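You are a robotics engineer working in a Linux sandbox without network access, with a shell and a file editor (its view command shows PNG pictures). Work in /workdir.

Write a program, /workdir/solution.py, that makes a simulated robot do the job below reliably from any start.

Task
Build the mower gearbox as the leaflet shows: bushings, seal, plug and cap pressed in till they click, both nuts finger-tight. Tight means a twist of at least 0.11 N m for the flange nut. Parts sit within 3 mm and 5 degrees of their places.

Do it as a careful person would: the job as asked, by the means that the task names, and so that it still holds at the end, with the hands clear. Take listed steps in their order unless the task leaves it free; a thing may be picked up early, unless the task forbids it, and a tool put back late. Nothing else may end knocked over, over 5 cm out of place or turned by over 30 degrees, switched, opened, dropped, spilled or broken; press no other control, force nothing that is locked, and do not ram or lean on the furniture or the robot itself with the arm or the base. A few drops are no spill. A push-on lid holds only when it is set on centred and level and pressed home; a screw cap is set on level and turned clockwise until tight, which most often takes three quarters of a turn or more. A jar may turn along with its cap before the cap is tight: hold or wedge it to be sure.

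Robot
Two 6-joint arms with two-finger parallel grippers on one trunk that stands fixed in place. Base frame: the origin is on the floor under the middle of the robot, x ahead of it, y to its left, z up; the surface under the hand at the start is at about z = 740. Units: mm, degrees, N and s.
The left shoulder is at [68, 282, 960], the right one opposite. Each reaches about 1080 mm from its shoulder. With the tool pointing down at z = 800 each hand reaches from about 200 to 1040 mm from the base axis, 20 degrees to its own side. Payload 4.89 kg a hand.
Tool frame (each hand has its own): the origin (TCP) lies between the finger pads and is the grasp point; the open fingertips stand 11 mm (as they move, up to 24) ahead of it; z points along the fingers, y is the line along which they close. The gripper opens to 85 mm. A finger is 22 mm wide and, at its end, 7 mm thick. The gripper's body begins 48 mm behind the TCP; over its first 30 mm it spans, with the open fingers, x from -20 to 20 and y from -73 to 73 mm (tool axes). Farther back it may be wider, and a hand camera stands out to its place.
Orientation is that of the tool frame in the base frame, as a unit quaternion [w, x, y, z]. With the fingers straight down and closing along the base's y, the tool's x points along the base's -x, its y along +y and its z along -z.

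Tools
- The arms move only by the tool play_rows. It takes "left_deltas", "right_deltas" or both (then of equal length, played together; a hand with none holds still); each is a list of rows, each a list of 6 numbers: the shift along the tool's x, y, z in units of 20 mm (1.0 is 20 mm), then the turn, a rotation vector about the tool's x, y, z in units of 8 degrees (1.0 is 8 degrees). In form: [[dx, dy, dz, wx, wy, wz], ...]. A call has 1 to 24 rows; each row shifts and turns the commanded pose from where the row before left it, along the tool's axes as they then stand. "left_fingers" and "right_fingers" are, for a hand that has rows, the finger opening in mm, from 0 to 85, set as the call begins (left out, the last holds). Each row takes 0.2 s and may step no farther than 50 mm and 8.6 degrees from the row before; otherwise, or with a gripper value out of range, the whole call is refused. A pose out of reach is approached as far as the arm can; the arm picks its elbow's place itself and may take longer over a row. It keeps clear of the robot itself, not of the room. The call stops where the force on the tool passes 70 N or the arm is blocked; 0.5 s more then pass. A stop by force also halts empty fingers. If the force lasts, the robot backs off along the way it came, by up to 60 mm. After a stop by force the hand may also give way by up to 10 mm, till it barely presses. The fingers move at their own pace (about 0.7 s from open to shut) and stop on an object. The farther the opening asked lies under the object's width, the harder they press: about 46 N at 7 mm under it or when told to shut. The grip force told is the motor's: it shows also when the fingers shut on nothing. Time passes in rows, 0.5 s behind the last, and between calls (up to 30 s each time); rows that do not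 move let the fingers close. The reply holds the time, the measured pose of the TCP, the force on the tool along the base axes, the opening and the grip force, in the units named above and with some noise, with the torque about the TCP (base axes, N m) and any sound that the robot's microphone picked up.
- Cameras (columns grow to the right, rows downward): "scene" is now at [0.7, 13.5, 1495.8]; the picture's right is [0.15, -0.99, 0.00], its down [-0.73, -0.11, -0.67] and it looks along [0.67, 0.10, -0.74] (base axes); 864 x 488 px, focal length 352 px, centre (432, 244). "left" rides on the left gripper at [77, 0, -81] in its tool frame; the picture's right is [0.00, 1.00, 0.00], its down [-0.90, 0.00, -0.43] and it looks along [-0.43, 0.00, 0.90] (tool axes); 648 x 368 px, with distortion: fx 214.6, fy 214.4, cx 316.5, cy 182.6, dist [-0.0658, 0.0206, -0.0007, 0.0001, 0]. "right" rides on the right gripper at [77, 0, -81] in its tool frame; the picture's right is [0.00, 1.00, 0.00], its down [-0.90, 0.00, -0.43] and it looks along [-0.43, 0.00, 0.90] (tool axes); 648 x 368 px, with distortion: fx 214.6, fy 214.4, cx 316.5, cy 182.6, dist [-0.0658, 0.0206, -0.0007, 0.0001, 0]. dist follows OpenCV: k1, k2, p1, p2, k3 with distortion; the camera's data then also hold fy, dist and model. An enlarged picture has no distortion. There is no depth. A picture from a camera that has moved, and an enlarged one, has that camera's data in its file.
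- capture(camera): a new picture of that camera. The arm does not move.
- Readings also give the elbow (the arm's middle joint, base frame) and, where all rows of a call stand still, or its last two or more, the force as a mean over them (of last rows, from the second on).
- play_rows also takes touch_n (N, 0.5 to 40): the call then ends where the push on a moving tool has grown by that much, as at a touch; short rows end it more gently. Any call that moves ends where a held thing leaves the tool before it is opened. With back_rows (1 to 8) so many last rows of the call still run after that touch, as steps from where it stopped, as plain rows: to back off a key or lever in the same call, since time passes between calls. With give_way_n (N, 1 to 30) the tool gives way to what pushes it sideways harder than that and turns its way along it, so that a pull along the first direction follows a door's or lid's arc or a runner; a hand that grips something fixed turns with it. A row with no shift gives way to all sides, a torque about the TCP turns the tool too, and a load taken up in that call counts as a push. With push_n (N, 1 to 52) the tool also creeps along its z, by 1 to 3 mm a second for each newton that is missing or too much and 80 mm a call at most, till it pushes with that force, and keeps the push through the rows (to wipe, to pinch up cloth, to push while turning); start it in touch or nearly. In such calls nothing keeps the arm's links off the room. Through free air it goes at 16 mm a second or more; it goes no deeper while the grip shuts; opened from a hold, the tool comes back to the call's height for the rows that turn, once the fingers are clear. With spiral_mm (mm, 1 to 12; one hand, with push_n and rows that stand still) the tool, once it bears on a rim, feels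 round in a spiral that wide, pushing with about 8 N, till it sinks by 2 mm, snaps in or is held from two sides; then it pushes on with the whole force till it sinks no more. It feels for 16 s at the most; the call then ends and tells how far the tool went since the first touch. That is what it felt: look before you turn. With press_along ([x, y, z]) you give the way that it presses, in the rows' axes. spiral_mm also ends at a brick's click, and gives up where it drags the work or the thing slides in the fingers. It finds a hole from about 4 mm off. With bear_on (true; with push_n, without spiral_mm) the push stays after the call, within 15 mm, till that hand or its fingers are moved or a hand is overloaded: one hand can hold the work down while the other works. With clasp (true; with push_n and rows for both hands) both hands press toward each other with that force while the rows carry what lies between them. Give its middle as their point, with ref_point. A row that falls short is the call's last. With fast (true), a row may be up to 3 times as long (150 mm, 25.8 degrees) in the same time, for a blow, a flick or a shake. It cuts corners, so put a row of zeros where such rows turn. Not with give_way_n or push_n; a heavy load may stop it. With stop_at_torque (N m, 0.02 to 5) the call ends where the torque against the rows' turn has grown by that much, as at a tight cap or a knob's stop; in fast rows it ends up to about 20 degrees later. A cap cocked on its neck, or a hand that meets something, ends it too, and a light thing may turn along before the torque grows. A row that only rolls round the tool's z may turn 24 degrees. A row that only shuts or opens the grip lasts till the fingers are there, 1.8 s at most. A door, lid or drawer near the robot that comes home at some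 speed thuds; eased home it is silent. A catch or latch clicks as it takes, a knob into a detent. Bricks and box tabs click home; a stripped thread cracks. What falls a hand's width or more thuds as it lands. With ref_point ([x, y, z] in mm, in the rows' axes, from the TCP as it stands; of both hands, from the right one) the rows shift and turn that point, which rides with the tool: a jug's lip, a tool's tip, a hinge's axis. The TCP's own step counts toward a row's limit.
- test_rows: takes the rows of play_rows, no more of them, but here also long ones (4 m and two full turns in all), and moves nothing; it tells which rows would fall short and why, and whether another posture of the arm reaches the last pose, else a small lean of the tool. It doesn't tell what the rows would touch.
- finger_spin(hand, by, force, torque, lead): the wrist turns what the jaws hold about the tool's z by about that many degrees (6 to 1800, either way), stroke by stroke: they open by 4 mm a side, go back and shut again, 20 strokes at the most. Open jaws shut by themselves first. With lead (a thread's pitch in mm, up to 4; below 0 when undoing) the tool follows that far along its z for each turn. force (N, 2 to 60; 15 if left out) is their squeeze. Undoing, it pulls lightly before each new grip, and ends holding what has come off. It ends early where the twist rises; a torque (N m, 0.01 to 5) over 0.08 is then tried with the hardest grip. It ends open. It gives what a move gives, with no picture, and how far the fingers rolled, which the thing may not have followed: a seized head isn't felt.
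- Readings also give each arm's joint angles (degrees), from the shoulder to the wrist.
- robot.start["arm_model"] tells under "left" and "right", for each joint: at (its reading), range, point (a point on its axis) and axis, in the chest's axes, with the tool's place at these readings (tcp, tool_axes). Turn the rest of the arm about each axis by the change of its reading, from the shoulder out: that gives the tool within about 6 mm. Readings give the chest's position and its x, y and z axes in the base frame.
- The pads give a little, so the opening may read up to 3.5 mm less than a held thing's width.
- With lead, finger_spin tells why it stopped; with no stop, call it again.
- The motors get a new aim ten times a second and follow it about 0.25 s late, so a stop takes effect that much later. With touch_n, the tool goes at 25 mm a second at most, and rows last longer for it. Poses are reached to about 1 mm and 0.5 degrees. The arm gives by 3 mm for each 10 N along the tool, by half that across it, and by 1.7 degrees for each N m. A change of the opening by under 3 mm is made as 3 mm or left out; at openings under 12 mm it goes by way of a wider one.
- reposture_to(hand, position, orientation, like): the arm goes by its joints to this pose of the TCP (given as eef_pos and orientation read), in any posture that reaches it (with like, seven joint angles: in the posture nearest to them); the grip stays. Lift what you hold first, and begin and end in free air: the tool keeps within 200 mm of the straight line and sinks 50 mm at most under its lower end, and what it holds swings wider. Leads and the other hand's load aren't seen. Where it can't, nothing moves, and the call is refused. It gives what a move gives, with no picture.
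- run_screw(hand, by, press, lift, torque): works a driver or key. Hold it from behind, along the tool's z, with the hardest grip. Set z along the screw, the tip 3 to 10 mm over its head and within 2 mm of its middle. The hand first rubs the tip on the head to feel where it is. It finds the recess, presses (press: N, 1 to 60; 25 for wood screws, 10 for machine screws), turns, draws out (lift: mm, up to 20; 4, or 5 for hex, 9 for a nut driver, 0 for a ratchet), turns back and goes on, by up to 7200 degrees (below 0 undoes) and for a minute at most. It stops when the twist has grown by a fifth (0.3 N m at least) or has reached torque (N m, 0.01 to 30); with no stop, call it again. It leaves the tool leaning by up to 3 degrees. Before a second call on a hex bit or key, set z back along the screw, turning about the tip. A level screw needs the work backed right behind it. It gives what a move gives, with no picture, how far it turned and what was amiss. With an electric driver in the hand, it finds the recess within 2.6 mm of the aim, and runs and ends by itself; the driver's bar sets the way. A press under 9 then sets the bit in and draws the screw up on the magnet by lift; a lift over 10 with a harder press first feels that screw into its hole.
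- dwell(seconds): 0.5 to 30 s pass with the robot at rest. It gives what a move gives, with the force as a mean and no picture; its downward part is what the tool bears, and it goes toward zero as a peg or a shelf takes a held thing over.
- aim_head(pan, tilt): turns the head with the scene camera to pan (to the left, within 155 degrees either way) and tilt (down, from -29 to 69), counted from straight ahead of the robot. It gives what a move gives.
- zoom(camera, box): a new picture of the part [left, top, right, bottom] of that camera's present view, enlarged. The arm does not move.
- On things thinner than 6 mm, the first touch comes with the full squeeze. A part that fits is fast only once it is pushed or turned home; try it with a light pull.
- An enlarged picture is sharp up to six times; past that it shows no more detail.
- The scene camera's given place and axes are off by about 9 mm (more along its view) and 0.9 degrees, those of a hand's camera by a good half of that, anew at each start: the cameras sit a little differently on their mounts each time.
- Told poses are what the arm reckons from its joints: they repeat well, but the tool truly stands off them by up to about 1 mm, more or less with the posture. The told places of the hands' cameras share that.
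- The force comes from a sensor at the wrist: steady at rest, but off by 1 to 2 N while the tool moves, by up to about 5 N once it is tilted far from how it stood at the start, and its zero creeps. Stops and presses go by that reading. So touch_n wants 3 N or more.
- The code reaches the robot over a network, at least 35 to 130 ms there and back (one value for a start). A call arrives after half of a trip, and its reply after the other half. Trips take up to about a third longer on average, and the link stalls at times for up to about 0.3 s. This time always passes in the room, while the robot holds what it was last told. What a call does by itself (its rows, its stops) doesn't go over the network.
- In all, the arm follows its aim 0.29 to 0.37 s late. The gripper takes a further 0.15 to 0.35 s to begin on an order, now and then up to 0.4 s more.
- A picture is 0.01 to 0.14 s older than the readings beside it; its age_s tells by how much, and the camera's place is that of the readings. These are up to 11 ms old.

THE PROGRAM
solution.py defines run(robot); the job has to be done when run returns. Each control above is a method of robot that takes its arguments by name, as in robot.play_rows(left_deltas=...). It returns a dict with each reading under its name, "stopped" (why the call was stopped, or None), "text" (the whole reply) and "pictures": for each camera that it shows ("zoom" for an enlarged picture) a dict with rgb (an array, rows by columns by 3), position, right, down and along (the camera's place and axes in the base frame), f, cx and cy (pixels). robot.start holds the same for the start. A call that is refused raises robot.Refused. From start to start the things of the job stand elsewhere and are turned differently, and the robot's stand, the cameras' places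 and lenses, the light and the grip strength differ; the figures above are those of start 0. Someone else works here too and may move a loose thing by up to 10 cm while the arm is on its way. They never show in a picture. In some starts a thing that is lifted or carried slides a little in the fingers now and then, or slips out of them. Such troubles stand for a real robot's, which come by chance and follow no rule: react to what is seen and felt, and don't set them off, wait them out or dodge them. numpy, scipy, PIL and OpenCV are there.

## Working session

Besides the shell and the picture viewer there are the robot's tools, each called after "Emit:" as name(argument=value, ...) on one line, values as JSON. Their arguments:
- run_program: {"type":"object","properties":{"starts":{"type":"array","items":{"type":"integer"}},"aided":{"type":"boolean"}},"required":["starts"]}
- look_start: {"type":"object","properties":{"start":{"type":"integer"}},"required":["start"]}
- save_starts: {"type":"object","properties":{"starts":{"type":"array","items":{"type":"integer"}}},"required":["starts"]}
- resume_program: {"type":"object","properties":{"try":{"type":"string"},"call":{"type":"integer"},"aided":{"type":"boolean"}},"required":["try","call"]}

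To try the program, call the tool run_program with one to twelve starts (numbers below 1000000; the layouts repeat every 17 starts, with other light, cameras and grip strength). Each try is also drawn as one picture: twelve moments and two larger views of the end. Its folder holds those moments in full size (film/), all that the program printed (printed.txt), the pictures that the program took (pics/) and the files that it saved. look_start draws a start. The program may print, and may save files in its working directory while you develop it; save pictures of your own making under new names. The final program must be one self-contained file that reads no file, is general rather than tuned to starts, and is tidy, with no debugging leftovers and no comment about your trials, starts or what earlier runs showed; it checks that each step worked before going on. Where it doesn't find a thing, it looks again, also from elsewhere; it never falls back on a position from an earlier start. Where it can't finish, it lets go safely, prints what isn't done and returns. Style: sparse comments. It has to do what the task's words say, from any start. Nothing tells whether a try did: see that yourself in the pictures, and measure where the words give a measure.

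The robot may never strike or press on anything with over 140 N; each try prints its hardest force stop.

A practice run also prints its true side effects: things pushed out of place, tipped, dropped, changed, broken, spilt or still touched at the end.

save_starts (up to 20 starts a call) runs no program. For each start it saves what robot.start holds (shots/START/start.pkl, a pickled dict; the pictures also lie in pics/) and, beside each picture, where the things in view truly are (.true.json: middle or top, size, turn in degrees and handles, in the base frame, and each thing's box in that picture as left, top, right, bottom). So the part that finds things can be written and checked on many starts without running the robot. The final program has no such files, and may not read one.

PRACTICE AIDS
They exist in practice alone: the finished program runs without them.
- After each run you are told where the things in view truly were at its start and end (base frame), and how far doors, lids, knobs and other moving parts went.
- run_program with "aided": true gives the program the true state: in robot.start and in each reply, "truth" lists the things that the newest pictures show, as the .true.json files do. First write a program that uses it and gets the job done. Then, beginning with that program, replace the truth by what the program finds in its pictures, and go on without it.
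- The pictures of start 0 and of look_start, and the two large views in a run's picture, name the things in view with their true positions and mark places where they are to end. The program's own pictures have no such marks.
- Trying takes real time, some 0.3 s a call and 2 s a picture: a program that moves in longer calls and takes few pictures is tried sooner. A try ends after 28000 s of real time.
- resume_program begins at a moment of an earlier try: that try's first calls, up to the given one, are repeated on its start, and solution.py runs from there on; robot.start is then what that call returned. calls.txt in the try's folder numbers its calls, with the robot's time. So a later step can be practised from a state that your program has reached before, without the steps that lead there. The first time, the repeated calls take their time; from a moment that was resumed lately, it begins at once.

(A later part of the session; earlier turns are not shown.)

```bash
cd /workdir/dev/src; cat 10_geometry.py 20_shapes.py
```

```text
"""Builds the mower gearbox in the order of its leaflet.

Every part has an edge model that is found and fitted in the pictures of the hand cameras.
Poses are 4 x 4 matrices in mm; a part's origin is the middle of its foot, its z points up.
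"""
from collections import namedtuple
from contextlib import suppress
from copy import copy
from itertools import product

import cv2
import numpy as np
from numpy.linalg import inv, norm
from scipy.optimize import least_squares
from scipy.spatial.transform import Rotation


class Trouble(Exception):
    """A step did not work out."""


# ---------------------------------------------------------------- poses

def move(x=0.0, y=0.0, z=0.0):
    T = np.eye(4)
    T[:3, 3] = x, y, z
    return T


def turn(x=0.0, y=0.0, z=0.0):
    T = np.eye(4)
    T[:3, :3] = Rotation.from_rotvec([x, y, z], degrees=True).as_matrix()
    return T


def above(T, height):
    return move(z=height) @ T


def screw(v):
    return move(*v[:3]) @ turn(*v[3:])


def gap(A, B):
    """Shift and turn that lead from A to B, in the axes of A."""
    D = inv(A) @ B
    return np.r_[D[:3, 3], Rotation.from_matrix(D[:3, :3]).as_rotvec(degrees=True)]


def apply(T, points):
    return np.asarray(points, float) @ T[:3, :3].T + T[:3, 3]


def wrap(angle, period=360.0):
    return (angle + period / 2) % period - period / 2


def heading(T):
    q = Rotation.from_matrix(T[:3, :3]).as_quat()
    return wrap(2 * np.degrees(np.arctan2(q[2], q[3])))


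def bearing(v):
    return np.degrees(np.arctan2(v[1], v[0]))


def lean(T):
    return np.degrees(np.arccos(np.clip(T[2, 2], -1, 1)))


def level(T, z):
    """The pose set upright at this height."""
    return move(*T[:2, 3], z) @ turn(z=heading(T))


DOWN = turn(y=180)


def tool(point, yaw, pitch=0.0):
    """Fingers down; at yaw 0 the camera is on the robot's side and a negative pitch points away from it."""
    return move(*point) @ turn(z=yaw) @ DOWN @ turn(y=pitch)


# ---------------------------------------------------------------- shapes

def ring(r, z, x=0.0, y=0.0):
    a = np.linspace(0, 2 * np.pi, int(np.clip(5 * r, 20, 72)), endpoint=False)
    return np.c_[x + r * np.cos(a), y + r * np.sin(a), 0 * a + z, -np.sin(a), np.cos(a), 0 * a]


def line(a, b, pitch=2.0):
    a, d = np.array(a, float), np.subtract(b, a)
    n = max(1, round(norm(d) / pitch))
    return np.c_[a + np.outer(np.arange(n) + 0.5, d / n), np.tile(d / norm(d), (n, 1))]


def outline(plan, z, pitch=1.3):
    return np.vstack([line([*a, z], [*b, z], pitch) for a, b in zip(plan, np.roll(plan, -1, 0))])


def hexagon(flats):
    a = np.radians(np.arange(0, 360, 60))
    return np.c_[np.cos(a), np.sin(a)] * flats / np.sqrt(3)


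def teeth(count, z):
    """Gear outline of module 2 with a tooth on the x axis."""
    flank = [(count - 2.6, 1.18 + count / 38), (count, 1.42), (count + 1.65, 0.6)]
    tooth = np.array([(r, -w) for r, w in flank] + flank[::-1])
    return outline(np.vstack([tooth @ turn(z=-k * 360 / count)[:2, :2] for k in range(count)]), z, 2.5)


def crests(count, z0, z1):
    """The edges along the tips of a gear's teeth."""
    tips = [apply(turn(z=k * 360 / count), (count + 1.65, y, 0))[:2] for k in range(count) for y in (-0.6, 0.6)]
    return np.vstack([line((*p, z0), (*p, z1), count / 10) for p in tips])


def rod(r, z0, z1, bore=0.0, x=0.0, y=0.0):
    return x, y, r, z0, z1, bore


def box(x0, x1, y0, y1, z0, z1):
    return min(x0, x1), min(y0, y1), z0, max(x0, x1), max(y0, y1), z1


def corners(b):
    return np.stack(np.meshgrid(*np.reshape(b, (2, 3)).T), -1).reshape(-1, 3)


class Shape:
    """Level edges, upright ribs, rods that show their sides, and fill and boxes that only hide and hinder.

    The edges under it, and those of its boxes, count only where all are asked for.
    """

    def __init__(self, name, edges, rods=(), fill=(), boxes=(), period=0.0, ribs=(), under=()):
        self.name, self.period, self.ribs = name, period, ribs
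        self.edges = np.vstack([np.zeros((0, 6)), *edges])
        self.rods = np.reshape(rods, (-1, 6)).astype(float)
        self.tubes = np.reshape([*rods, *fill], (-1, 6)).astype(float)
        self.boxes = np.reshape(boxes, (-1, 6)).astype(float)
        skin = [ring(r, z, x, y) for x, y, r, z0, z1, _ in self.tubes for z in np.linspace(z0, z1, 2 + int(z1 - z0) // 8)]
        for x0, y0, z0, x1, y1, z1 in self.boxes:
            plan = [(x0, y0), (x1, y0), (x1, y1), (x0, y1)]
            skin += [outline(plan, z, 3.0) for z in np.linspace(z0, z1, 2 + int(z1 - z0) // 8)[1:-1]]
            under = [*under, outline(plan, z0, 3.0), outline(plan, z1, 3.0), *(line((*p, z0), (*p, z1), 4.0) for p in plan)]
        self.all_edges = np.vstack([self.edges, *under])
        self.skin = np.vstack([self.all_edges, *skin])[:, :3]
        self.height = self.skin[:, 2].max()
        self.radius = norm(self.skin[:, :2], axis=1).max()
        self.size = max(self.height / 2, self.radius)

    def lines(self, eye, every):
        """The edges that may show from there."""
        ribs = [] if every else list(self.ribs)
        for x, y, r, z0, z1, _ in self.rods:
            d = eye[:2] - (x, y)
            if norm(d) > 1.5 * r and z1 - z0 > 3:
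                angles = np.arctan2(d[1], d[0]) + np.array([1, -1]) * np.arccos(r / norm(d))
                ribs += [(x + r * np.cos(a), y + r * np.sin(a), z0 + 0.5, z1 - 0.5, 1.2) for a in angles]
        sides = [line((x, y, z0), (x, y, z1), pitch * norm(eye - (x, y, z1)) / norm(eye[:2] - (x, y)))
                 for x, y, z0, z1, pitch in ribs]
        return np.vstack([self.all_edges if every else self.edges, *sides])

    def body(self):
        """Points that lie close together all over a round part."""
        rings = [ring(r, z) for _, _, r, z0, z1, _ in self.tubes for z in np.linspace(z0, z1, 2 + int(z1 - z0))]
        return np.vstack([self.all_edges, *rings])[:, :3]

    def tops(self):
        """Points on the upper faces of the boxes."""
        return np.vstack([np.zeros((0, 3))] + [np.mgrid[x0 + 2:x1:5, y0 + 2:y1:5, z:z + 1].reshape(3, -1).T
                                               for x0, y0, _, x1, y1, z in self.boxes])

    def solids(self):
        """The corner points of each convex piece."""
        tubes = [np.vstack([ring(r, z0, x, y), ring(r, z1, x, y)])[:, :3] for x, y, r, z0, z1, _ in self.tubes]
        return tubes + [corners(b) for b in self.boxes]

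    def hides(self, points, eye, margin):
        """Whether the solids, grown by the margin, lie between the points and the eye."""
        p, d = points[:, None], (eye - points)[:, None] + 1e-9
        near, far = (self.boxes[:, :3] - margin - p) / d, (self.boxes[:, 3:] + margin - p) / d
        depth = np.minimum(np.maximum(near, far).min(2), 1) - np.maximum(np.minimum(near, far).max(2), 0)
        off, flat = p[..., :2] - self.tubes[:, :2], (d[..., :2] ** 2).sum(2)
        middle = -(off * d[..., :2]).sum(2) / flat

        def half(r):
            return np.sqrt(np.maximum(middle ** 2 - ((off ** 2).sum(2) - np.maximum(r, 0) ** 2) / flat, 0))

        outer, inner = half(self.tubes[:, 2] + margin), half(self.tubes[:, 5] - margin * (self.tubes[:, 5] > 0))
        low, high = ((self.tubes[:, k] + s * margin - p[..., 2]) / d[..., 2] for k, s in ((3, -1), (4, 1)))
        a = np.maximum(np.maximum(np.minimum(low, high), middle - outer), 0)
        b = np.minimum(np.minimum(np.maximum(low, high), middle + outer), 1)
        through = b - a - np.maximum(np.minimum(b, middle + inner) - np.maximum(a, middle - inner), 0)
        return (np.hstack([depth, through]) * norm(d, axis=2) > 0.2).any(1)


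BORES = (-45.0, -7.0, 31.0)
STUDS = ((-78.0, 28.0), (78.0, -28.0))
DOWEL_HOLES = ((78.0, 28.0), (-78.0, -28.0))


def ear(x, y, z):
    s = np.sign(x)
    return [line((s * 87.5, y - 5, z), (s * 87.5, y + 5, z), 1.3),
            *(line((x - 5, y + k, z), (x + 5, y + k, z), 1.3) for k in (-10, 10))]


def case_shape():
    edges, boxes = [ring(8.9, 12, x) for x in BORES], [box(-63.85, 63.85, -32.85, 32.85, 0, 12)]
    for s in (1, -1):
        edges += [line((-60, s * 38, 24), (60, s * 38, 24), 3), line((s * 69, -14, 24), (s * 69, 14, 24)),
                  line((-58, s * 32.85, 24), (58, s * 32.85, 24), 3), line((s * 63.85, -28, 24), (s * 63.85, 28, 24))]
        boxes += [box(-69, 69, s * 32.85, s * 38, 0, 24), box(s * 63.85, s * 69, -38, 38, 0, 24)]
    for x, y in STUDS + DOWEL_HOLES:
        edges += [*ear(x, y, 24), ring(3, 71, x, y) if x * y < 0 else ring(6.05, 24, x, y)]
        boxes.append(box(x - 9.5, x + 9.5, y - 10, y + 10, 0, 24))
    return Shape("case", edges, [rod(3.75, 26, 54, 0, *p) for p in STUDS],
                 [rod(4, 54, 70, 0, *p) for p in STUDS], boxes, 360)


def cover_shape():
    edges = [ring(r, z, x) for x in BORES for r, z in ((11.5, 45), (5.8, 45))]
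    boxes = [box(-69, 69, -38, 38, 0, 33)]
    for s in (1, -1):
        edges += [line((-60, s * 38, 33), (60, s * 38, 33), 3), line((s * 69, -14, 33), (s * 69, 14, 33))]
    for x, y in STUDS + DOWEL_HOLES:
        top = 33 if x * y < 0 else 22
        edges += ear(x, y, top) + [ring(4.45, 33, x, y)] * (top == 33)
        boxes.append(box(x - 9.5, x + 9.5, y - 10, y + 10, 0, top))
    return Shape("cover", edges, [rod(12.4, 33, 44.1, 5.3, x) for x in BORES], (), boxes, 360)


CASE, COVER = case_shape(), cover_shape()
RACK_HOLES = ((25, 0), (25, 60), (25, -58), (-28, 60), (-28, 5))
RACK = Shape("rack", [outline([(50, 90), (-50, 90), (-50, -90), (50, -90)], 18, 4), *(ring(5.9, 18, *p) for p in RACK_HOLES)],
             boxes=[box(-50, 50, -90, 90, 0, 18)], period=360)
BUSHING = Shape("bushing", [ring(10.8, 11.5), ring(11, 7.7), ring(6.25, 11.7), ring(5.25, 10.6)],
                [rod(11, 7.7, 11.3, 5.25), rod(7.6, 1, 7.7, 5.25)], under=[ring(7.6, 0.9), ring(5.4, 0), ring(7.6, 7.7)])
INPUT = Shape("input shaft",
              [teeth(12, 23.2), ring(7.5, 46.2), ring(5, 65.5), outline(hexagon(7.95), 80.3), ring(3, 90.4), ring(2.1, 91.3)],
              [rod(7.5, 23.2, 46.2), rod(5, 46.8, 65.5), rod(3, 81.5, 90.4), rod(5, 1.2, 12.5)],
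              [rod(12, 13, 23.2), rod(4.1, 65.5, 80.3)], period=60, ribs=[(*p, 67, 78.5, 0.4) for p in hexagon(8)],
              under=[teeth(12, 13), crests(12, 13, 23), ring(3.8, 0), ring(5, 1.2)])
IDLER = Shape("idler shaft", [ring(3.8, 55), ring(4.95, 53.75), ring(4.95, 1.25)], [rod(4.95, 1.25, 53.75)],
              under=[ring(3.8, 0)])
CLUSTER = Shape("cluster gear", [teeth(26, 10), teeth(12, 32), ring(5.9, 32)],
                fill=[rod(26, 0, 10, 5.3), rod(12.5, 10, 32, 5.9)], period=180,
                under=[teeth(26, 0), crests(26, 0, 10), ring(5.9, 0)])
OUTPUT = Shape("output gear", [teeth(26, 34.9), ring(9.4, 46), ring(8.6, 46.8), ring(4.96, 86.2), ring(3.6, 87.7)],
               [rod(9.4, 34.9, 46), rod(4.96, 46.8, 86.2), rod(5, 1.2, 12.5)],
               [rod(26, 25, 34.9), rod(9.4, 12.5, 25)], period=360 / 26,
               under=[teeth(26, 25), crests(26, 25, 35), ring(9.4, 13), ring(3.8, 0), ring(5, 1.2)])
DOWEL = Shape("dowel pin", [ring(3.7, 21.2), ring(5, 19.8), ring(5, 1.3)], [rod(5, 1.3, 19.8)], under=[ring(3.7, 0)])
NUT = Shape("flange nut", [outline(hexagon(13.7), 11.9), ring(4.5, 12), ring(8.8, 1.6), ring(8.8, 0.3)],
            fill=[rod(6.9, 1.8, 12, 4.4), rod(8.75, 0, 1.8, 4.4)], period=60,
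            under=[ring(4.5, 0), *(line((*p, 2.2), (*p, 11.4), 1) for p in hexagon(13.9))])
PLUG = Shape("vent plug", [ring(6.5, 17.8), ring(8, 16.3), ring(8, 8)], [rod(8, 8, 16.3), rod(5.1, 1, 8)],
             under=[ring(4.1, 0), ring(5.1, 1)])
SEAL = Shape("oil seal", [ring(11.4, 8), ring(12.1, 7.1), ring(12.1, 0.6), ring(6.3, 8), ring(5.3, 7)],
             [rod(12.1, 0.6, 7.1, 5.3)], under=[ring(11.4, 0), ring(6.3, 0)])
PULLEY = Shape("pulley", [ring(23.9, 15), ring(23.9, 1), outline(hexagon(10.6), 15), outline(hexagon(8.5), 13.8)],
               fill=[rod(23.9, 13.5, 15, 6), rod(23.9, 0, 1.5, 4.3), rod(16, 1.5, 13.5, 4.9)], period=60,
               under=[ring(23.9, 13.5), ring(23.9, 0)])
CAP = Shape("push cap", [ring(7, 12.3), ring(9, 10.3), ring(9, 0.3)], [rod(9, 0.3, 10.3, 3.1)], [rod(7, 10.3, 12.3)],
            under=[ring(4.2, 0), ring(3.1, 1.1)])

# Count; a ring on a top face (radius, height); that face's tint (red, yellow, lightness).
KIT = {
    BUSHING: (3, 8.6, 11.7, (0.38, 0.62, -0.3)),
    INPUT: (1, 8.8, 23.2, (0.03, 0.03, -0.2)),
    IDLER: (1, 2, 55, (0.04, 0.0, -0.85)),
    CLUSTER: (1, 19, 10, (0.2, 0.75, -0.1)),
    OUTPUT: (1, 17, 34.9, (0.02, 0.0, -0.45)),
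    DOWEL: (2, 2, 21.2, (0.08, 0.07, 0.05)),
    NUT: (2, 5.6, 12, (0.22, 0.68, -0.1)),
    PLUG: (1, 4, 17.8, (0.02, 0.05, 0.35)),
    SEAL: (1, 8.8, 8, (0.74, 0.22, -0.5)),
    PULLEY: (1, 16, 15, (0.02, 0.0, -0.7)),
    CAP: (1, 4.5, 12.3, (-0.38, -0.45, -0.4)),
}
# The leans at which a part can come to rest, and the parts that are alike at both ends.
RESTS = {
    BUSHING: (67, 180), INPUT: (99,), IDLER: (90,), CLUSTER: (123, 180), OUTPUT: (47, 113), DOWEL: (90,),
    NUT: (101, 180), PLUG: (68, 90, 180), SEAL: (90,), PULLEY: (90,), CAP: (90, 180),
}
REVERSIBLE = (IDLER, DOWEL, SEAL, PULLEY)


def resting(shape, tilt):
    """The pose at this lean with the middle over the origin, on a flat or on two teeth."""
    spin = {NUT: 30, INPUT: 15, CLUSTER: 180 / 26, OUTPUT: 180 / 26}.get(shape, 0)
    T = turn(y=tilt) @ turn(z=spin) @ move(z=-shape.height / 2)
    return above(T, -apply(T, shape.skin)[:, 2].min())


def fingertip(opening):
    """How far the fingertips stand ahead of the TCP."""
    return np.interp(opening, [0, 12, 20, 30, 40, 55, 70, 85], [23.4, 24, 24, 23.4, 22.6, 20.2, 16.2, 11])


def gripper_boxes(opening):
    y, tip = opening / 2, fingertip(opening)
    boxes = [box(-21, 21, -75, 75, -100, -48), box(-56, 40, -40, 40, -240, -80), box(40, 101, -17, 17, -125, -80)]
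    for s in (1, -1):
        boxes += [box(-11, 11, s * y, s * (y + 7.5), tip - 38, tip),
                  box(-11, 11, s * y, s * (y + 14), tip - 42, tip - 6),
                  box(-20, 20, s * min(y + 5, 24), s * (y + 33), -48, tip - 39),
                  box(-20, 20, s * min(y + 5, 14), s * min(y + 44, 75), -48, min(tip - 52, -34))]
    return np.array(boxes)


def clearance(T, opening, cloud):
    """The least distance between the gripper at this pose and a cloud of points, 30 mm at the most."""
    points = apply(inv(T), cloud)
    points = points[(np.abs(points[:, :2]) < 130).all(1) & (points[:, 2] < 54)][:, None]
    boxes = gripper_boxes(opening)
    out = np.maximum(boxes[:, :3] - points, points - boxes[:, 3:])
    return float((norm(np.maximum(out, 0), axis=2) + np.minimum(out.max(2), 0)).min(initial=30.0))


class Thing:
    def __init__(self, shape, T):
        self.shape, self.T, self.examined = shape, T, False

    @property
    def place(self):
        return self.T[:3, 3]

    @property
    def middle(self):
        return apply(self.T, [0, 0, self.shape.height / 2])

    @property
    def fallen(self):
        return lean(self.T) > 20

    def skin(self):
        return apply(self.T, self.shape.skin)

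    def hides(self, points, eye, margin):
        back = inv(self.T)
        return self.shape.hides(apply(back, points), apply(back, eye), margin)

    def edges(self, eye, others=(), every=False):
        """Points and directions of the edges that the eye sees."""
        local = self.shape.lines(apply(inv(self.T), eye), every or self.fallen)
        points, along = apply(self.T, local[:, :3]), local[:, 3:] @ self.T[:3, :3].T
        seen = ~self.hides(points, eye, -0.15)
        for other in others:
            if other is not self and seen.any():
                seen[seen] = ~other.hides(points[seen], eye, 0.6)
        return points[seen], along[seen]
```

```bash
cd /workdir/dev/src; cat 30_vision.py
```

```text
# ---------------------------------------------------------------- vision

BENCH = 740.0
CAMERA_SLACK = (4, 4, 8, 0.6, 0.6, 0.6)


def edge_field(image, faint):
    """Edge direction as a doubled angle; its length nears 1 on edges that are stronger than faint."""
    gx, gy = (cv2.Sobel(image, cv2.CV_32F, k, 1 - k, scale=1 / 8) for k in (1, 0))
    xx, yy, xy = (cv2.transform(a * b, np.ones((1, 3))) for a, b in ((gx, gx), (gy, gy), (gx, gy)))
    return cv2.divide(cv2.merge([xx - yy, 2 * xy]), cv2.merge([xx + yy + faint ** 2] * 2))


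def doubled(normals):
    return np.stack([normals[..., 0] ** 2 - normals[..., 1] ** 2, 2 * normals[..., 0] * normals[..., 1]], -1)


def sample(image, uv):
    grid = np.float32(uv).reshape(-1, uv.shape[-2], 2)
    out = cv2.remap(image, grid, None, cv2.INTER_LINEAR, borderMode=cv2.BORDER_REPLICATE)
    return out.reshape(*uv.shape[:-1], -1)


def told_pose(picture):
    T = move(*picture["position"])
    T[:3, :3] = Rotation.from_matrix(np.c_[picture["right"], picture["down"], picture["along"]]).as_matrix()
    return T


class Camera:
    """What has been learnt about a camera: its pose in its told pose, and the tints of grey and of the bench."""

    def __init__(self):
        self.reset()

    def reset(self):
        self.fix, self.grey, self.wood, self.bench = np.eye(4), np.zeros(2), np.zeros(2), BENCH


class View:
    """An enlarged picture; blockers are the things that rode in front of the camera."""

    def __init__(self, picture, camera, blockers=()):
        self.rgb, self.told, self.camera, self.blockers = picture["rgb"], told_pose(picture), camera, list(blockers)
        self.K = np.array([[picture["f"], 0, picture["cx"]], [0, picture["f"], picture["cy"]], [0, 0, 1]])
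        self.image = cv2.GaussianBlur(np.log(np.float32(self.rgb) + 12), (0, 0), 0.9)
        self.field, self.heeded = edge_field(self.image, 0.02), np.ones(self.rgb.shape[:2], "u1")
        self.light = np.median(self.image[::8, ::8, 1])

    @property
    def T(self):
        return self.told @ self.camera.fix

    @property
    def eye(self):
        return self.T[:3, 3]

    def project(self, points):
        q = apply(inv(self.T), points) @ self.K.T
        return q[..., :2] / np.maximum(q[..., 2:], 1.0)

    def shows(self, uv):
        return ((uv > 3) & (uv < np.array(self.rgb.shape[1::-1]) - 4)).all(-1)

    def uncovered(self, things=()):
        """A mask of the picture without the blockers and these things."""
        mask = np.ones(self.rgb.shape[:2], "u1")
        for thing in [*self.blockers, *things]:
            for solid in thing.shape.solids():
                q = apply(inv(self.T) @ thing.T, solid) @ self.K.T
                if q[:, 2].min() > 5:
                    cv2.fillConvexPoly(mask, cv2.convexHull(np.int32(q[:, :2] / q[:, 2:])), 0)
        return cv2.erode(mask, np.ones((5, 5)))

    def trace(self, thing, others=(), every=False):
        """The visible edge points, their pixels and their normals in the picture."""
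        points, along = thing.edges(self.eye, [*self.blockers, *others], every)
        uv = self.project(points)
        t = self.project(points + 0.1 * along) - uv
        normals = np.c_[t[:, 1], -t[:, 0]] / (norm(t, axis=1)[:, None] + 1e-9)
        keep = self.shows(uv)
        return points[keep], uv[keep], normals[keep]

    def sees(self, thing, others, share):
        """Whether more than this share of the thing's edges can show."""
        return len(self.trace(thing, others)[0]) > max(share * len(thing.edges(self.eye)[0]), 12)

    def support(self, thing, others=()):
        """From 0 where the picture has nothing to do with the thing to 1 where it shows all its edges."""
        _, uv, normals = self.trace(thing, others)
        if len(uv) < 12:
            return 0.0
        heeded = sample(self.heeded, uv)
        return float((sample(self.field, uv) * doubled(normals) * heeded).sum() / max(heeded.sum(), 0.7 * len(uv)))

    def without(self, things, wholly):
        """The same view, heedless of the edges of these things; some of them are left out wholly."""
        view = copy(self)
        view.heeded = self.uncovered(wholly)
        for thing in (thing for thing in things if thing not in wholly):
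            for point, uv, normal in zip(*self.trace(thing, things, True)):
                scale = self.K[0, 0] / norm(point - self.eye)
                ends = np.int32(uv + 0.5 + np.outer((2, -2), normal[::-1] * (scale, -scale)))
                cv2.line(view.heeded, *ends.tolist(), 0, int(2.5 * scale + 2))
        return view

    def seek(self, uv, normals, span):
        """Distance along each normal to the likeliest edge, and that edge's strength."""
        t = np.arange(-span - 1, span + 1.01, 0.5)
        spots, beside = uv[:, None] + t[:, None] * normals[:, None], normals[:, None, ::-1] * (1, -1)
        profile = sum(sample(self.image, spots + k * beside) for k in (-1.5, 0, 1.5)) / 3
        slope, t = norm(profile[:, 2:] - profile[:, :-2], axis=2), t[2:-2]
        a, b, c = slope[:, :-2], slope[:, 1:-1], slope[:, 2:]
        merit = ((b >= a) & (b >= c)) * np.minimum(b, 0.06) * np.exp(-(t / span) ** 2)
        k = np.arange(len(uv)), merit.argmax(1)
        shift = t[k[1]] + 0.25 * (a[k] - c[k]) / np.minimum(a[k] - 2 * b[k] + c[k], -1e-6)
        return shift, b[k] * (merit[k] > 0)

    def tint(self, points):
        """Redness, yellowness and lightness at these points, counted from the castings' grey."""
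        r, g, b = np.moveaxis(sample(self.image, self.project(points)), -1, 0)
        return np.stack([r - g - self.camera.grey[0], g - b - self.camera.grey[1], g - self.light], -1)


def fit(thing, views, slack, spans=(1.0, 0.6, 0.4, 0.3), others=(), frame=np.eye(4), with_camera=False):
    """Moves the thing onto its edges and returns its support.

    slack: how far it may be off (mm and degrees) in the frame, which is given in its own axes;
    spans: the search distances in mm. With with_camera the camera's correction is fitted too.
    """
    start, fix = thing.T @ frame, views[0].camera.fix
    weight = 1 / np.r_[slack, CAMERA_SLACK if with_camera else []]
    for span in spans:
        rows, shifts, trust, scales = [], [], [], []
        for view in views:
            points, uv, normals = view.trace(thing, others)
            if len(uv) < 8:
                continue
            T = view.T
            q = apply(inv(T), points)
            scale = view.K[0, 0] / q[:, 2]
            reach = max(span * np.median(scale), 2.0)
            shift, strength = view.seek(uv, normals, reach)
            pull = np.c_[normals, -(normals * q[:, :2]).sum(1) / q[:, 2]] * scale[:, None] @ T[:3, :3].T
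            rows.append(np.hstack([
                sign * np.c_[pull @ F[:3, :3], np.radians(np.cross(points - F[:3, 3], pull)) @ F[:3, :3]]
                for sign, F in [(1, thing.T @ frame), (-1, T)][:1 + with_camera]]))
            shifts.append(shift)
            trust.append(np.minimum(strength / 0.04, 1) ** 2 * (strength > 0.008))
            scales.append(np.full(len(uv), max(reach / 4, 0.5)))
        if not rows:
            return 0.0
        A, b, trust, scales = np.vstack(rows), *map(np.concatenate, (shifts, trust, scales))
        drift = np.r_[gap(start, thing.T @ frame), gap(np.eye(4), fix) if with_camera else []]
        step = np.zeros(len(weight))
        for ease in (3, 1.5, 1, 1):
            w = 0.3 * trust / (1 + ((b - A @ step) / (ease * scales)) ** 2)
            step = np.linalg.solve(A.T * w @ A + np.diag(weight ** 2), A.T * w @ b - weight ** 2 * drift)
        thing.T = thing.T @ frame @ screw(step[:6]) @ inv(frame)
        if with_camera:
            fix[:] = fix @ screw(step[6:])
    return float(np.mean([view.support(thing, others) for view in views]))


def fit_best(thing, view, groups, slack, spans, others=(), frame=np.eye(4)):
    """Fits the thing from the likeliest pose of each group and keeps the best fit; returns its support."""
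    tries = [max((Thing(thing.shape, T) for T in poses), key=lambda t: view.support(t, others)) for poses in groups]
    supports = [fit(t, [view], slack, spans, others, frame) for t in tries]
    thing.T = tries[int(np.argmax(supports))].T
    return max(supports)


def phases(thing):
    """Groups of poses that turn a toothed or six-sided thing about its axis."""
    period = thing.shape.period % 360
    angles = np.arange(-period / 2, period / 2, 40 / thing.shape.radius) if period else [0]
    return [[thing.T @ turn(z=a) for a in part] for part in np.array_split(angles, 4 if period else 1)]


class TopView:
    """The edges of some views, laid on level planes of a patch of the bench; res is in mm a pixel."""

    def __init__(self, views, low, high, res, bench):
        self.low, self.res, self.bench = np.array(low, float), res, bench
        self.size = tuple(int(n) for n in np.subtract(high, low) / res)
        self.sheets, self.spectra = [self.flatten(view) for view in views], {}
        self.grid = tuple(cv2.getOptimalDFTSize(n + int(40 / res)) for n in self.size[::-1])

    def flatten(self, view):
        h, w = view.rgb.shape[:2]
        eye, T = view.eye, view.T
        rays = np.array([[0, 0, 1], [w, 0, 1], [0, h, 1], [w, h, 1]]) @ (T[:3, :3] @ inv(view.K)).T
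        spread = eye[:2] + rays[:, :2] * (eye[2] - self.bench) / np.maximum(-rays[:, 2:], 0.3)
        low = np.maximum(spread.min(0), self.low - 80)
        size = np.maximum((np.minimum(spread.max(0), self.low + np.array(self.size) * self.res + 80) - low) / self.res, 8)
        size = int(size[0]), int(size[1])
        H = view.K @ inv(T)[:3] @ np.array([[self.res, 0, low[0]], [0, self.res, low[1]], [0, 0, self.bench], [0, 0, 1]])
        shrink = self.res * view.K[0, 0] / (eye[2] - self.bench)
        image = cv2.GaussianBlur(view.image, (0, 0), 0.5 * shrink) if shrink > 1.3 else view.image
        image = cv2.warpPerspective(image, H, size, flags=cv2.INTER_LINEAR | cv2.WARP_INVERSE_MAP,
                                    borderMode=cv2.BORDER_REPLICATE)
        valid, heeded = (cv2.warpPerspective(mask, H, size, flags=cv2.INTER_NEAREST | cv2.WARP_INVERSE_MAP)
                         for mask in (view.uncovered(), view.heeded))
        valid = np.float32(cv2.erode(valid, np.ones((5, 5))))
        field = edge_field(image, 0.035)
        field -= cv2.blur(field, (13, 13)) * 0.7
        return np.dstack([field * (valid * heeded)[..., None], valid]), low, eye

    def spectrum(self, z):
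        """The spectrum of the edges at this height over the bench."""
        if z not in self.spectra:
            total = 0
            for sheet, low, eye in self.sheets:
                k = (eye[2] - self.bench) / (eye[2] - self.bench - z)
                M = np.c_[k * np.eye(2), (eye[:2] + k * (self.low - eye[:2]) - low) / self.res]
                total = total + cv2.warpAffine(sheet, M, self.size, flags=cv2.INTER_LINEAR | cv2.WARP_INVERSE_MAP)
            field = np.zeros((*self.grid, 2), "f4")
            field[:self.size[1], :self.size[0]] = total[..., :2] / np.maximum(total[..., 2:], 1)
            self.spectra[z] = cv2.dft(field)
        return self.spectra[z]

    def heat(self, points, along):
        """How well these edges, given about a point of the bench, match at each place."""
        flat = norm(along[:, :2], axis=1) > 0.7
        points, along = points[flat], along[flat, :2] / norm(along[flat, :2], axis=1)[:, None]
        total, left = np.zeros((*self.grid, 2), "f4"), np.ones(len(points), bool)
        while left.any():
            layer = left & (points[:, 2] > points[left, 2].max() - 3 * self.res)
            left &= ~layer
            if layer.sum() < 0.08 * len(points):
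                continue
            xy, votes = points[layer, :2] / self.res, -doubled(along[layer])
            kernel, cell, part = np.zeros_like(total), np.int32(np.floor(xy)), xy % 1
            for i, j in np.ndindex(2, 2):
                share = np.abs(1 - i - part[:, 0]) * np.abs(1 - j - part[:, 1])
                np.add.at(kernel, (cell[:, 1] + j, cell[:, 0] + i), votes * share[:, None])
            spectrum = self.spectrum(round(points[layer, 2].mean() / self.res) * self.res)
            total += cv2.mulSpectrums(spectrum, cv2.dft(kernel), 0, conjB=True)
        return cv2.idft(total, flags=cv2.DFT_SCALE)[:self.size[1], :self.size[0], 0] / max(len(points), 1)

    def find(self, shape, stances, count=1, eye=(0, 0, 2000)):
        """The best matches as (score, thing); a stance is a pose about a point of the bench."""
        self.spectra.clear()
        best, which = np.full(self.size[::-1], -1, "f4"), np.zeros(self.size[::-1], int)
        for k, stance in enumerate(stances):
            heat = self.heat(*Thing(shape, stance).edges(np.array(eye, float)))
            which[heat > best] = k
            best = np.maximum(best, heat)
        found = []
        for _ in range(count):
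            j, i = np.unravel_index(best.argmax(), best.shape)
            spot = move(*(self.low + self.res * np.array([i, j])), self.bench)
            found.append((float(best[j, i]), Thing(shape, spot @ stances[which[j, i]])))
            cv2.circle(best, (int(i), int(j)), int(min(shape.radius + 4, 40) / self.res), -1, -1)
        return found


STANDING = (2, 2, 0.2, 0.005, 0.005, 3)
LYING = (2, 2, 0.3, 0.005, 0.005, 8)
LEANING = (3, 3, 4, 8, 8, 8)
ROUGH = (3, 3, 6, 0.3, 0.3, 3)


def spot(thing, view, reach, others=(), slack=STANDING, swing=180):
    """Finds a thing that stands up to reach mm and swing degrees off where it was thought to be."""
    shape, place = thing.shape, thing.place
    res, half = np.clip(shape.radius / 50, 0.3, 1.4), shape.radius + reach
    swing = min(swing, shape.period / 2, 15 if shape is CLUSTER else 180)
    step = np.degrees(2.2 * res / shape.radius)
    stances = [move(*-place) @ thing.T @ turn(z=a) for a in np.arange(-swing, swing + 0.01, step)]
    top = TopView([view], place[:2] - half, place[:2] + half, res, place[2])
    thing.T = top.find(shape, stances, 1, view.eye - place)[0][1].T
    spans = res * np.array([2.5, 2, 1.2, 0.8, 0.6])
    fit(thing, [view], slack, spans[:3], others)
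    return fit_best(thing, view, phases(thing), slack, spans, others)


def stances(shape, z=0.0, tilt=0, res=1.0):
    """Poses about a point of the bench that differ by a little more than the pixels tell apart."""
    if tilt % 180:
        period, count = 180 if shape in REVERSIBLE else 360, max(24, int(3 * shape.size / res))
    else:
        period = {INPUT: 30, CLUSTER: 360 / 26}.get(shape, shape.period)
        count = 90 if period == 360 else 4 if period else 1
    T = resting(shape, tilt) if tilt else np.eye(4)
    return [move(z=z) @ turn(z=a) @ T for a in np.linspace(0, period, count, endpoint=False)]


def fit_level(thing, views, slack, spans, others=()):
    """Fits a thing however it lies; the slack is along and about the base's axes."""
    return fit(thing, views, slack, spans, others, inv(thing.T) @ move(*thing.middle))


def make_out_lie(shape, views, place, heights, tilts=None):
    """How a part stands, lies or leans near a place, as (support, thing)."""
    res, half = np.clip(shape.size / 25, 0.5, 1.2), shape.size + 18
    spans, found = res * np.array([5, 4, 3, 2, 1.2, 0.8]), []
    for view, z in product(views, heights):
        top = TopView([view], place[:2] - half, place[:2] + half, res, view.camera.bench + z)
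        for tilt in tilts or (0, *RESTS[shape]):
            for group in np.array_split(stances(shape, 0, tilt, res), 6 if tilt % 180 else 1):
                thing = top.find(shape, group, 1, view.eye - (*place[:2], top.bench))[0][1]
                slack = LEANING if tilts else LYING
                fit_level(thing, [view], LYING, spans[2:4])
                found.append((fit_level(thing, views, slack, spans[1:]) - 0.05 * bool(z) - 0.05 * bool(tilts), thing))
    for _, thing in sorted(found, key=lambda hit: -hit[0])[:4]:
        free = Thing(shape, thing.T)
        found.append((fit_level(free, views, LEANING, spans) - 0.08, free))
    return max(found, key=lambda hit: hit[0])


def fit_ends(thing, view, slack=STANDING):
    """Decides which way round a bare casting or the rack stands."""
    return fit_best(thing, view, [[thing.T], [thing.T @ turn(z=180)]], slack, (2, 1.5, 1, 0.8))


def spot_casting(thing, view, reach, others):
    """Finds a level casting; it is fitted from several poses, since many of its edges run side by side."""
    before, slack = thing.T, (2, 2, 0.4, 0.005, 0.005, 3)
    spot(thing, view, reach, others, slack, 8)
    shifts = [(0, 0, 0), (4, 0, 0), (-4, 0, 0), *product([0], (-3.5, 3.5), (-2.5, 0, 2.5))]
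    groups = [[before]] + [[thing.T @ move(x, y) @ turn(z=a)] for x, y, a in shifts]
    return fit_best(thing, view, groups, slack, (2.5, 2, 1.5, 1, 0.7), others)


def spot_leaning(thing, view, others):
    """Finds a casting that may rest on something, as (support, pose)."""
    found, rests = [], [*product((-20, -10, 0, 10, 20), (-14, -7, 0, 7, 14), [0]), *product([0], [0], range(10, 60, 10))]
    for end, (x, y, z) in product((0, 180), rests):
        T = thing.T @ turn(z=end) @ move(z=24) @ turn(x, y) @ move(z=-24)
        seen = Thing(thing.shape, above(T, thing.place[2] + z - apply(T, thing.shape.skin)[:, 2].min()))
        found.append((spot(seen, view, 22, others, LEANING, 8), seen.T))
    return max(found, key=lambda hit: hit[0])


def range_find(shape, T, view):
    """Finds a casting in the view of an uncorrected camera, as (support, pose)."""
    tries = [Thing(shape, above(T, z)) for z in range(-24, 25, 8)]
    return max(((spot(t, view, 25, slack=ROUGH, swing=5), t.T) for t in tries), key=lambda hit: hit[0])


def calibrate(thing, views):
    """Corrects the camera's place on its hand from views of the case or cover; returns the support."""
    fix, marks = views[0].camera.fix, [(x, y, 28) for x in (-60, 60) for y in (-30, 30)]
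    ways = [(T, [range_find(thing.shape, T, view) for view in views]) for T in (thing.T, thing.T @ turn(z=180))]
    start, hits = max(ways, key=lambda way: sum(support for support, _ in way[1]))
    seen = [view.project(apply(T, marks)) for view, (_, T) in zip(views, hits)]

    def misfit(x):
        fix[:], thing.T = screw(x[:6]), start @ move(*x[6:9]) @ turn(z=x[9])
        pixels = [view.project(apply(thing.T, marks)) for view in views]
        return np.r_[np.ravel(np.subtract(pixels, seen)), x[:6] / CAMERA_SLACK]

    misfit(least_squares(misfit, np.zeros(10), loss="soft_l1").x)
    support = fit(thing, views, (3, 3, 3, 0.005, 0.005, 2), (1.5, 1.2, 1, 0.8, 0.6), with_camera=True)
    face = apply(thing.T, [(x, y, 12 if thing.shape is CASE else 33) for x in range(-50, 51, 10) for y in (-17, 17)])
    camera = views[0].camera
    camera.grey = camera.grey + np.median(np.vstack([view.tint(face) for view in views]), axis=0)[:2]
    camera.bench = thing.place[2]
    return support


def off_colour(thing, views):
    """How much the thing's top differs from the colour of its kind; under 1 is usual, and it may glare."""
    _, r, z, tint = KIT[thing.shape]
    points = apply(thing.T, ring(r, z - 2 * thing.fallen)[:, :3])
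    seen = [np.median(view.tint(points), axis=0) for view in views]
    glare = [np.mean(sample(view.rgb, view.project(points)).max(1) > 250) for view in views]
    return np.mean(norm(np.subtract(seen, tint) / (0.2, 0.25, 0.7), axis=1) / np.add(1, glare))


def bare(views, points, things=()):
    """Which points of the bench show bare wood in at least one view, and which are seen past the things."""
    wood, seen = np.zeros(points.shape[:-1], bool), np.zeros(points.shape[:-1], bool)
    for view in views:
        uv = view.project(points)
        inside = view.shows(uv) & (sample(view.uncovered(things), uv)[..., 0] > 0)
        tint, (a, b) = view.tint(points), view.camera.wood
        along, across = tint @ (a, b, 0) / (a * a + b * b), tint @ (b, -a, 0) / np.hypot(a, b)
        wood |= inside & (along > 0.55) & (along < 1.9) & (np.abs(across) < 0.065) & (np.abs(tint[..., 2]) < 0.85)
        seen |= inside
    return wood, seen
```

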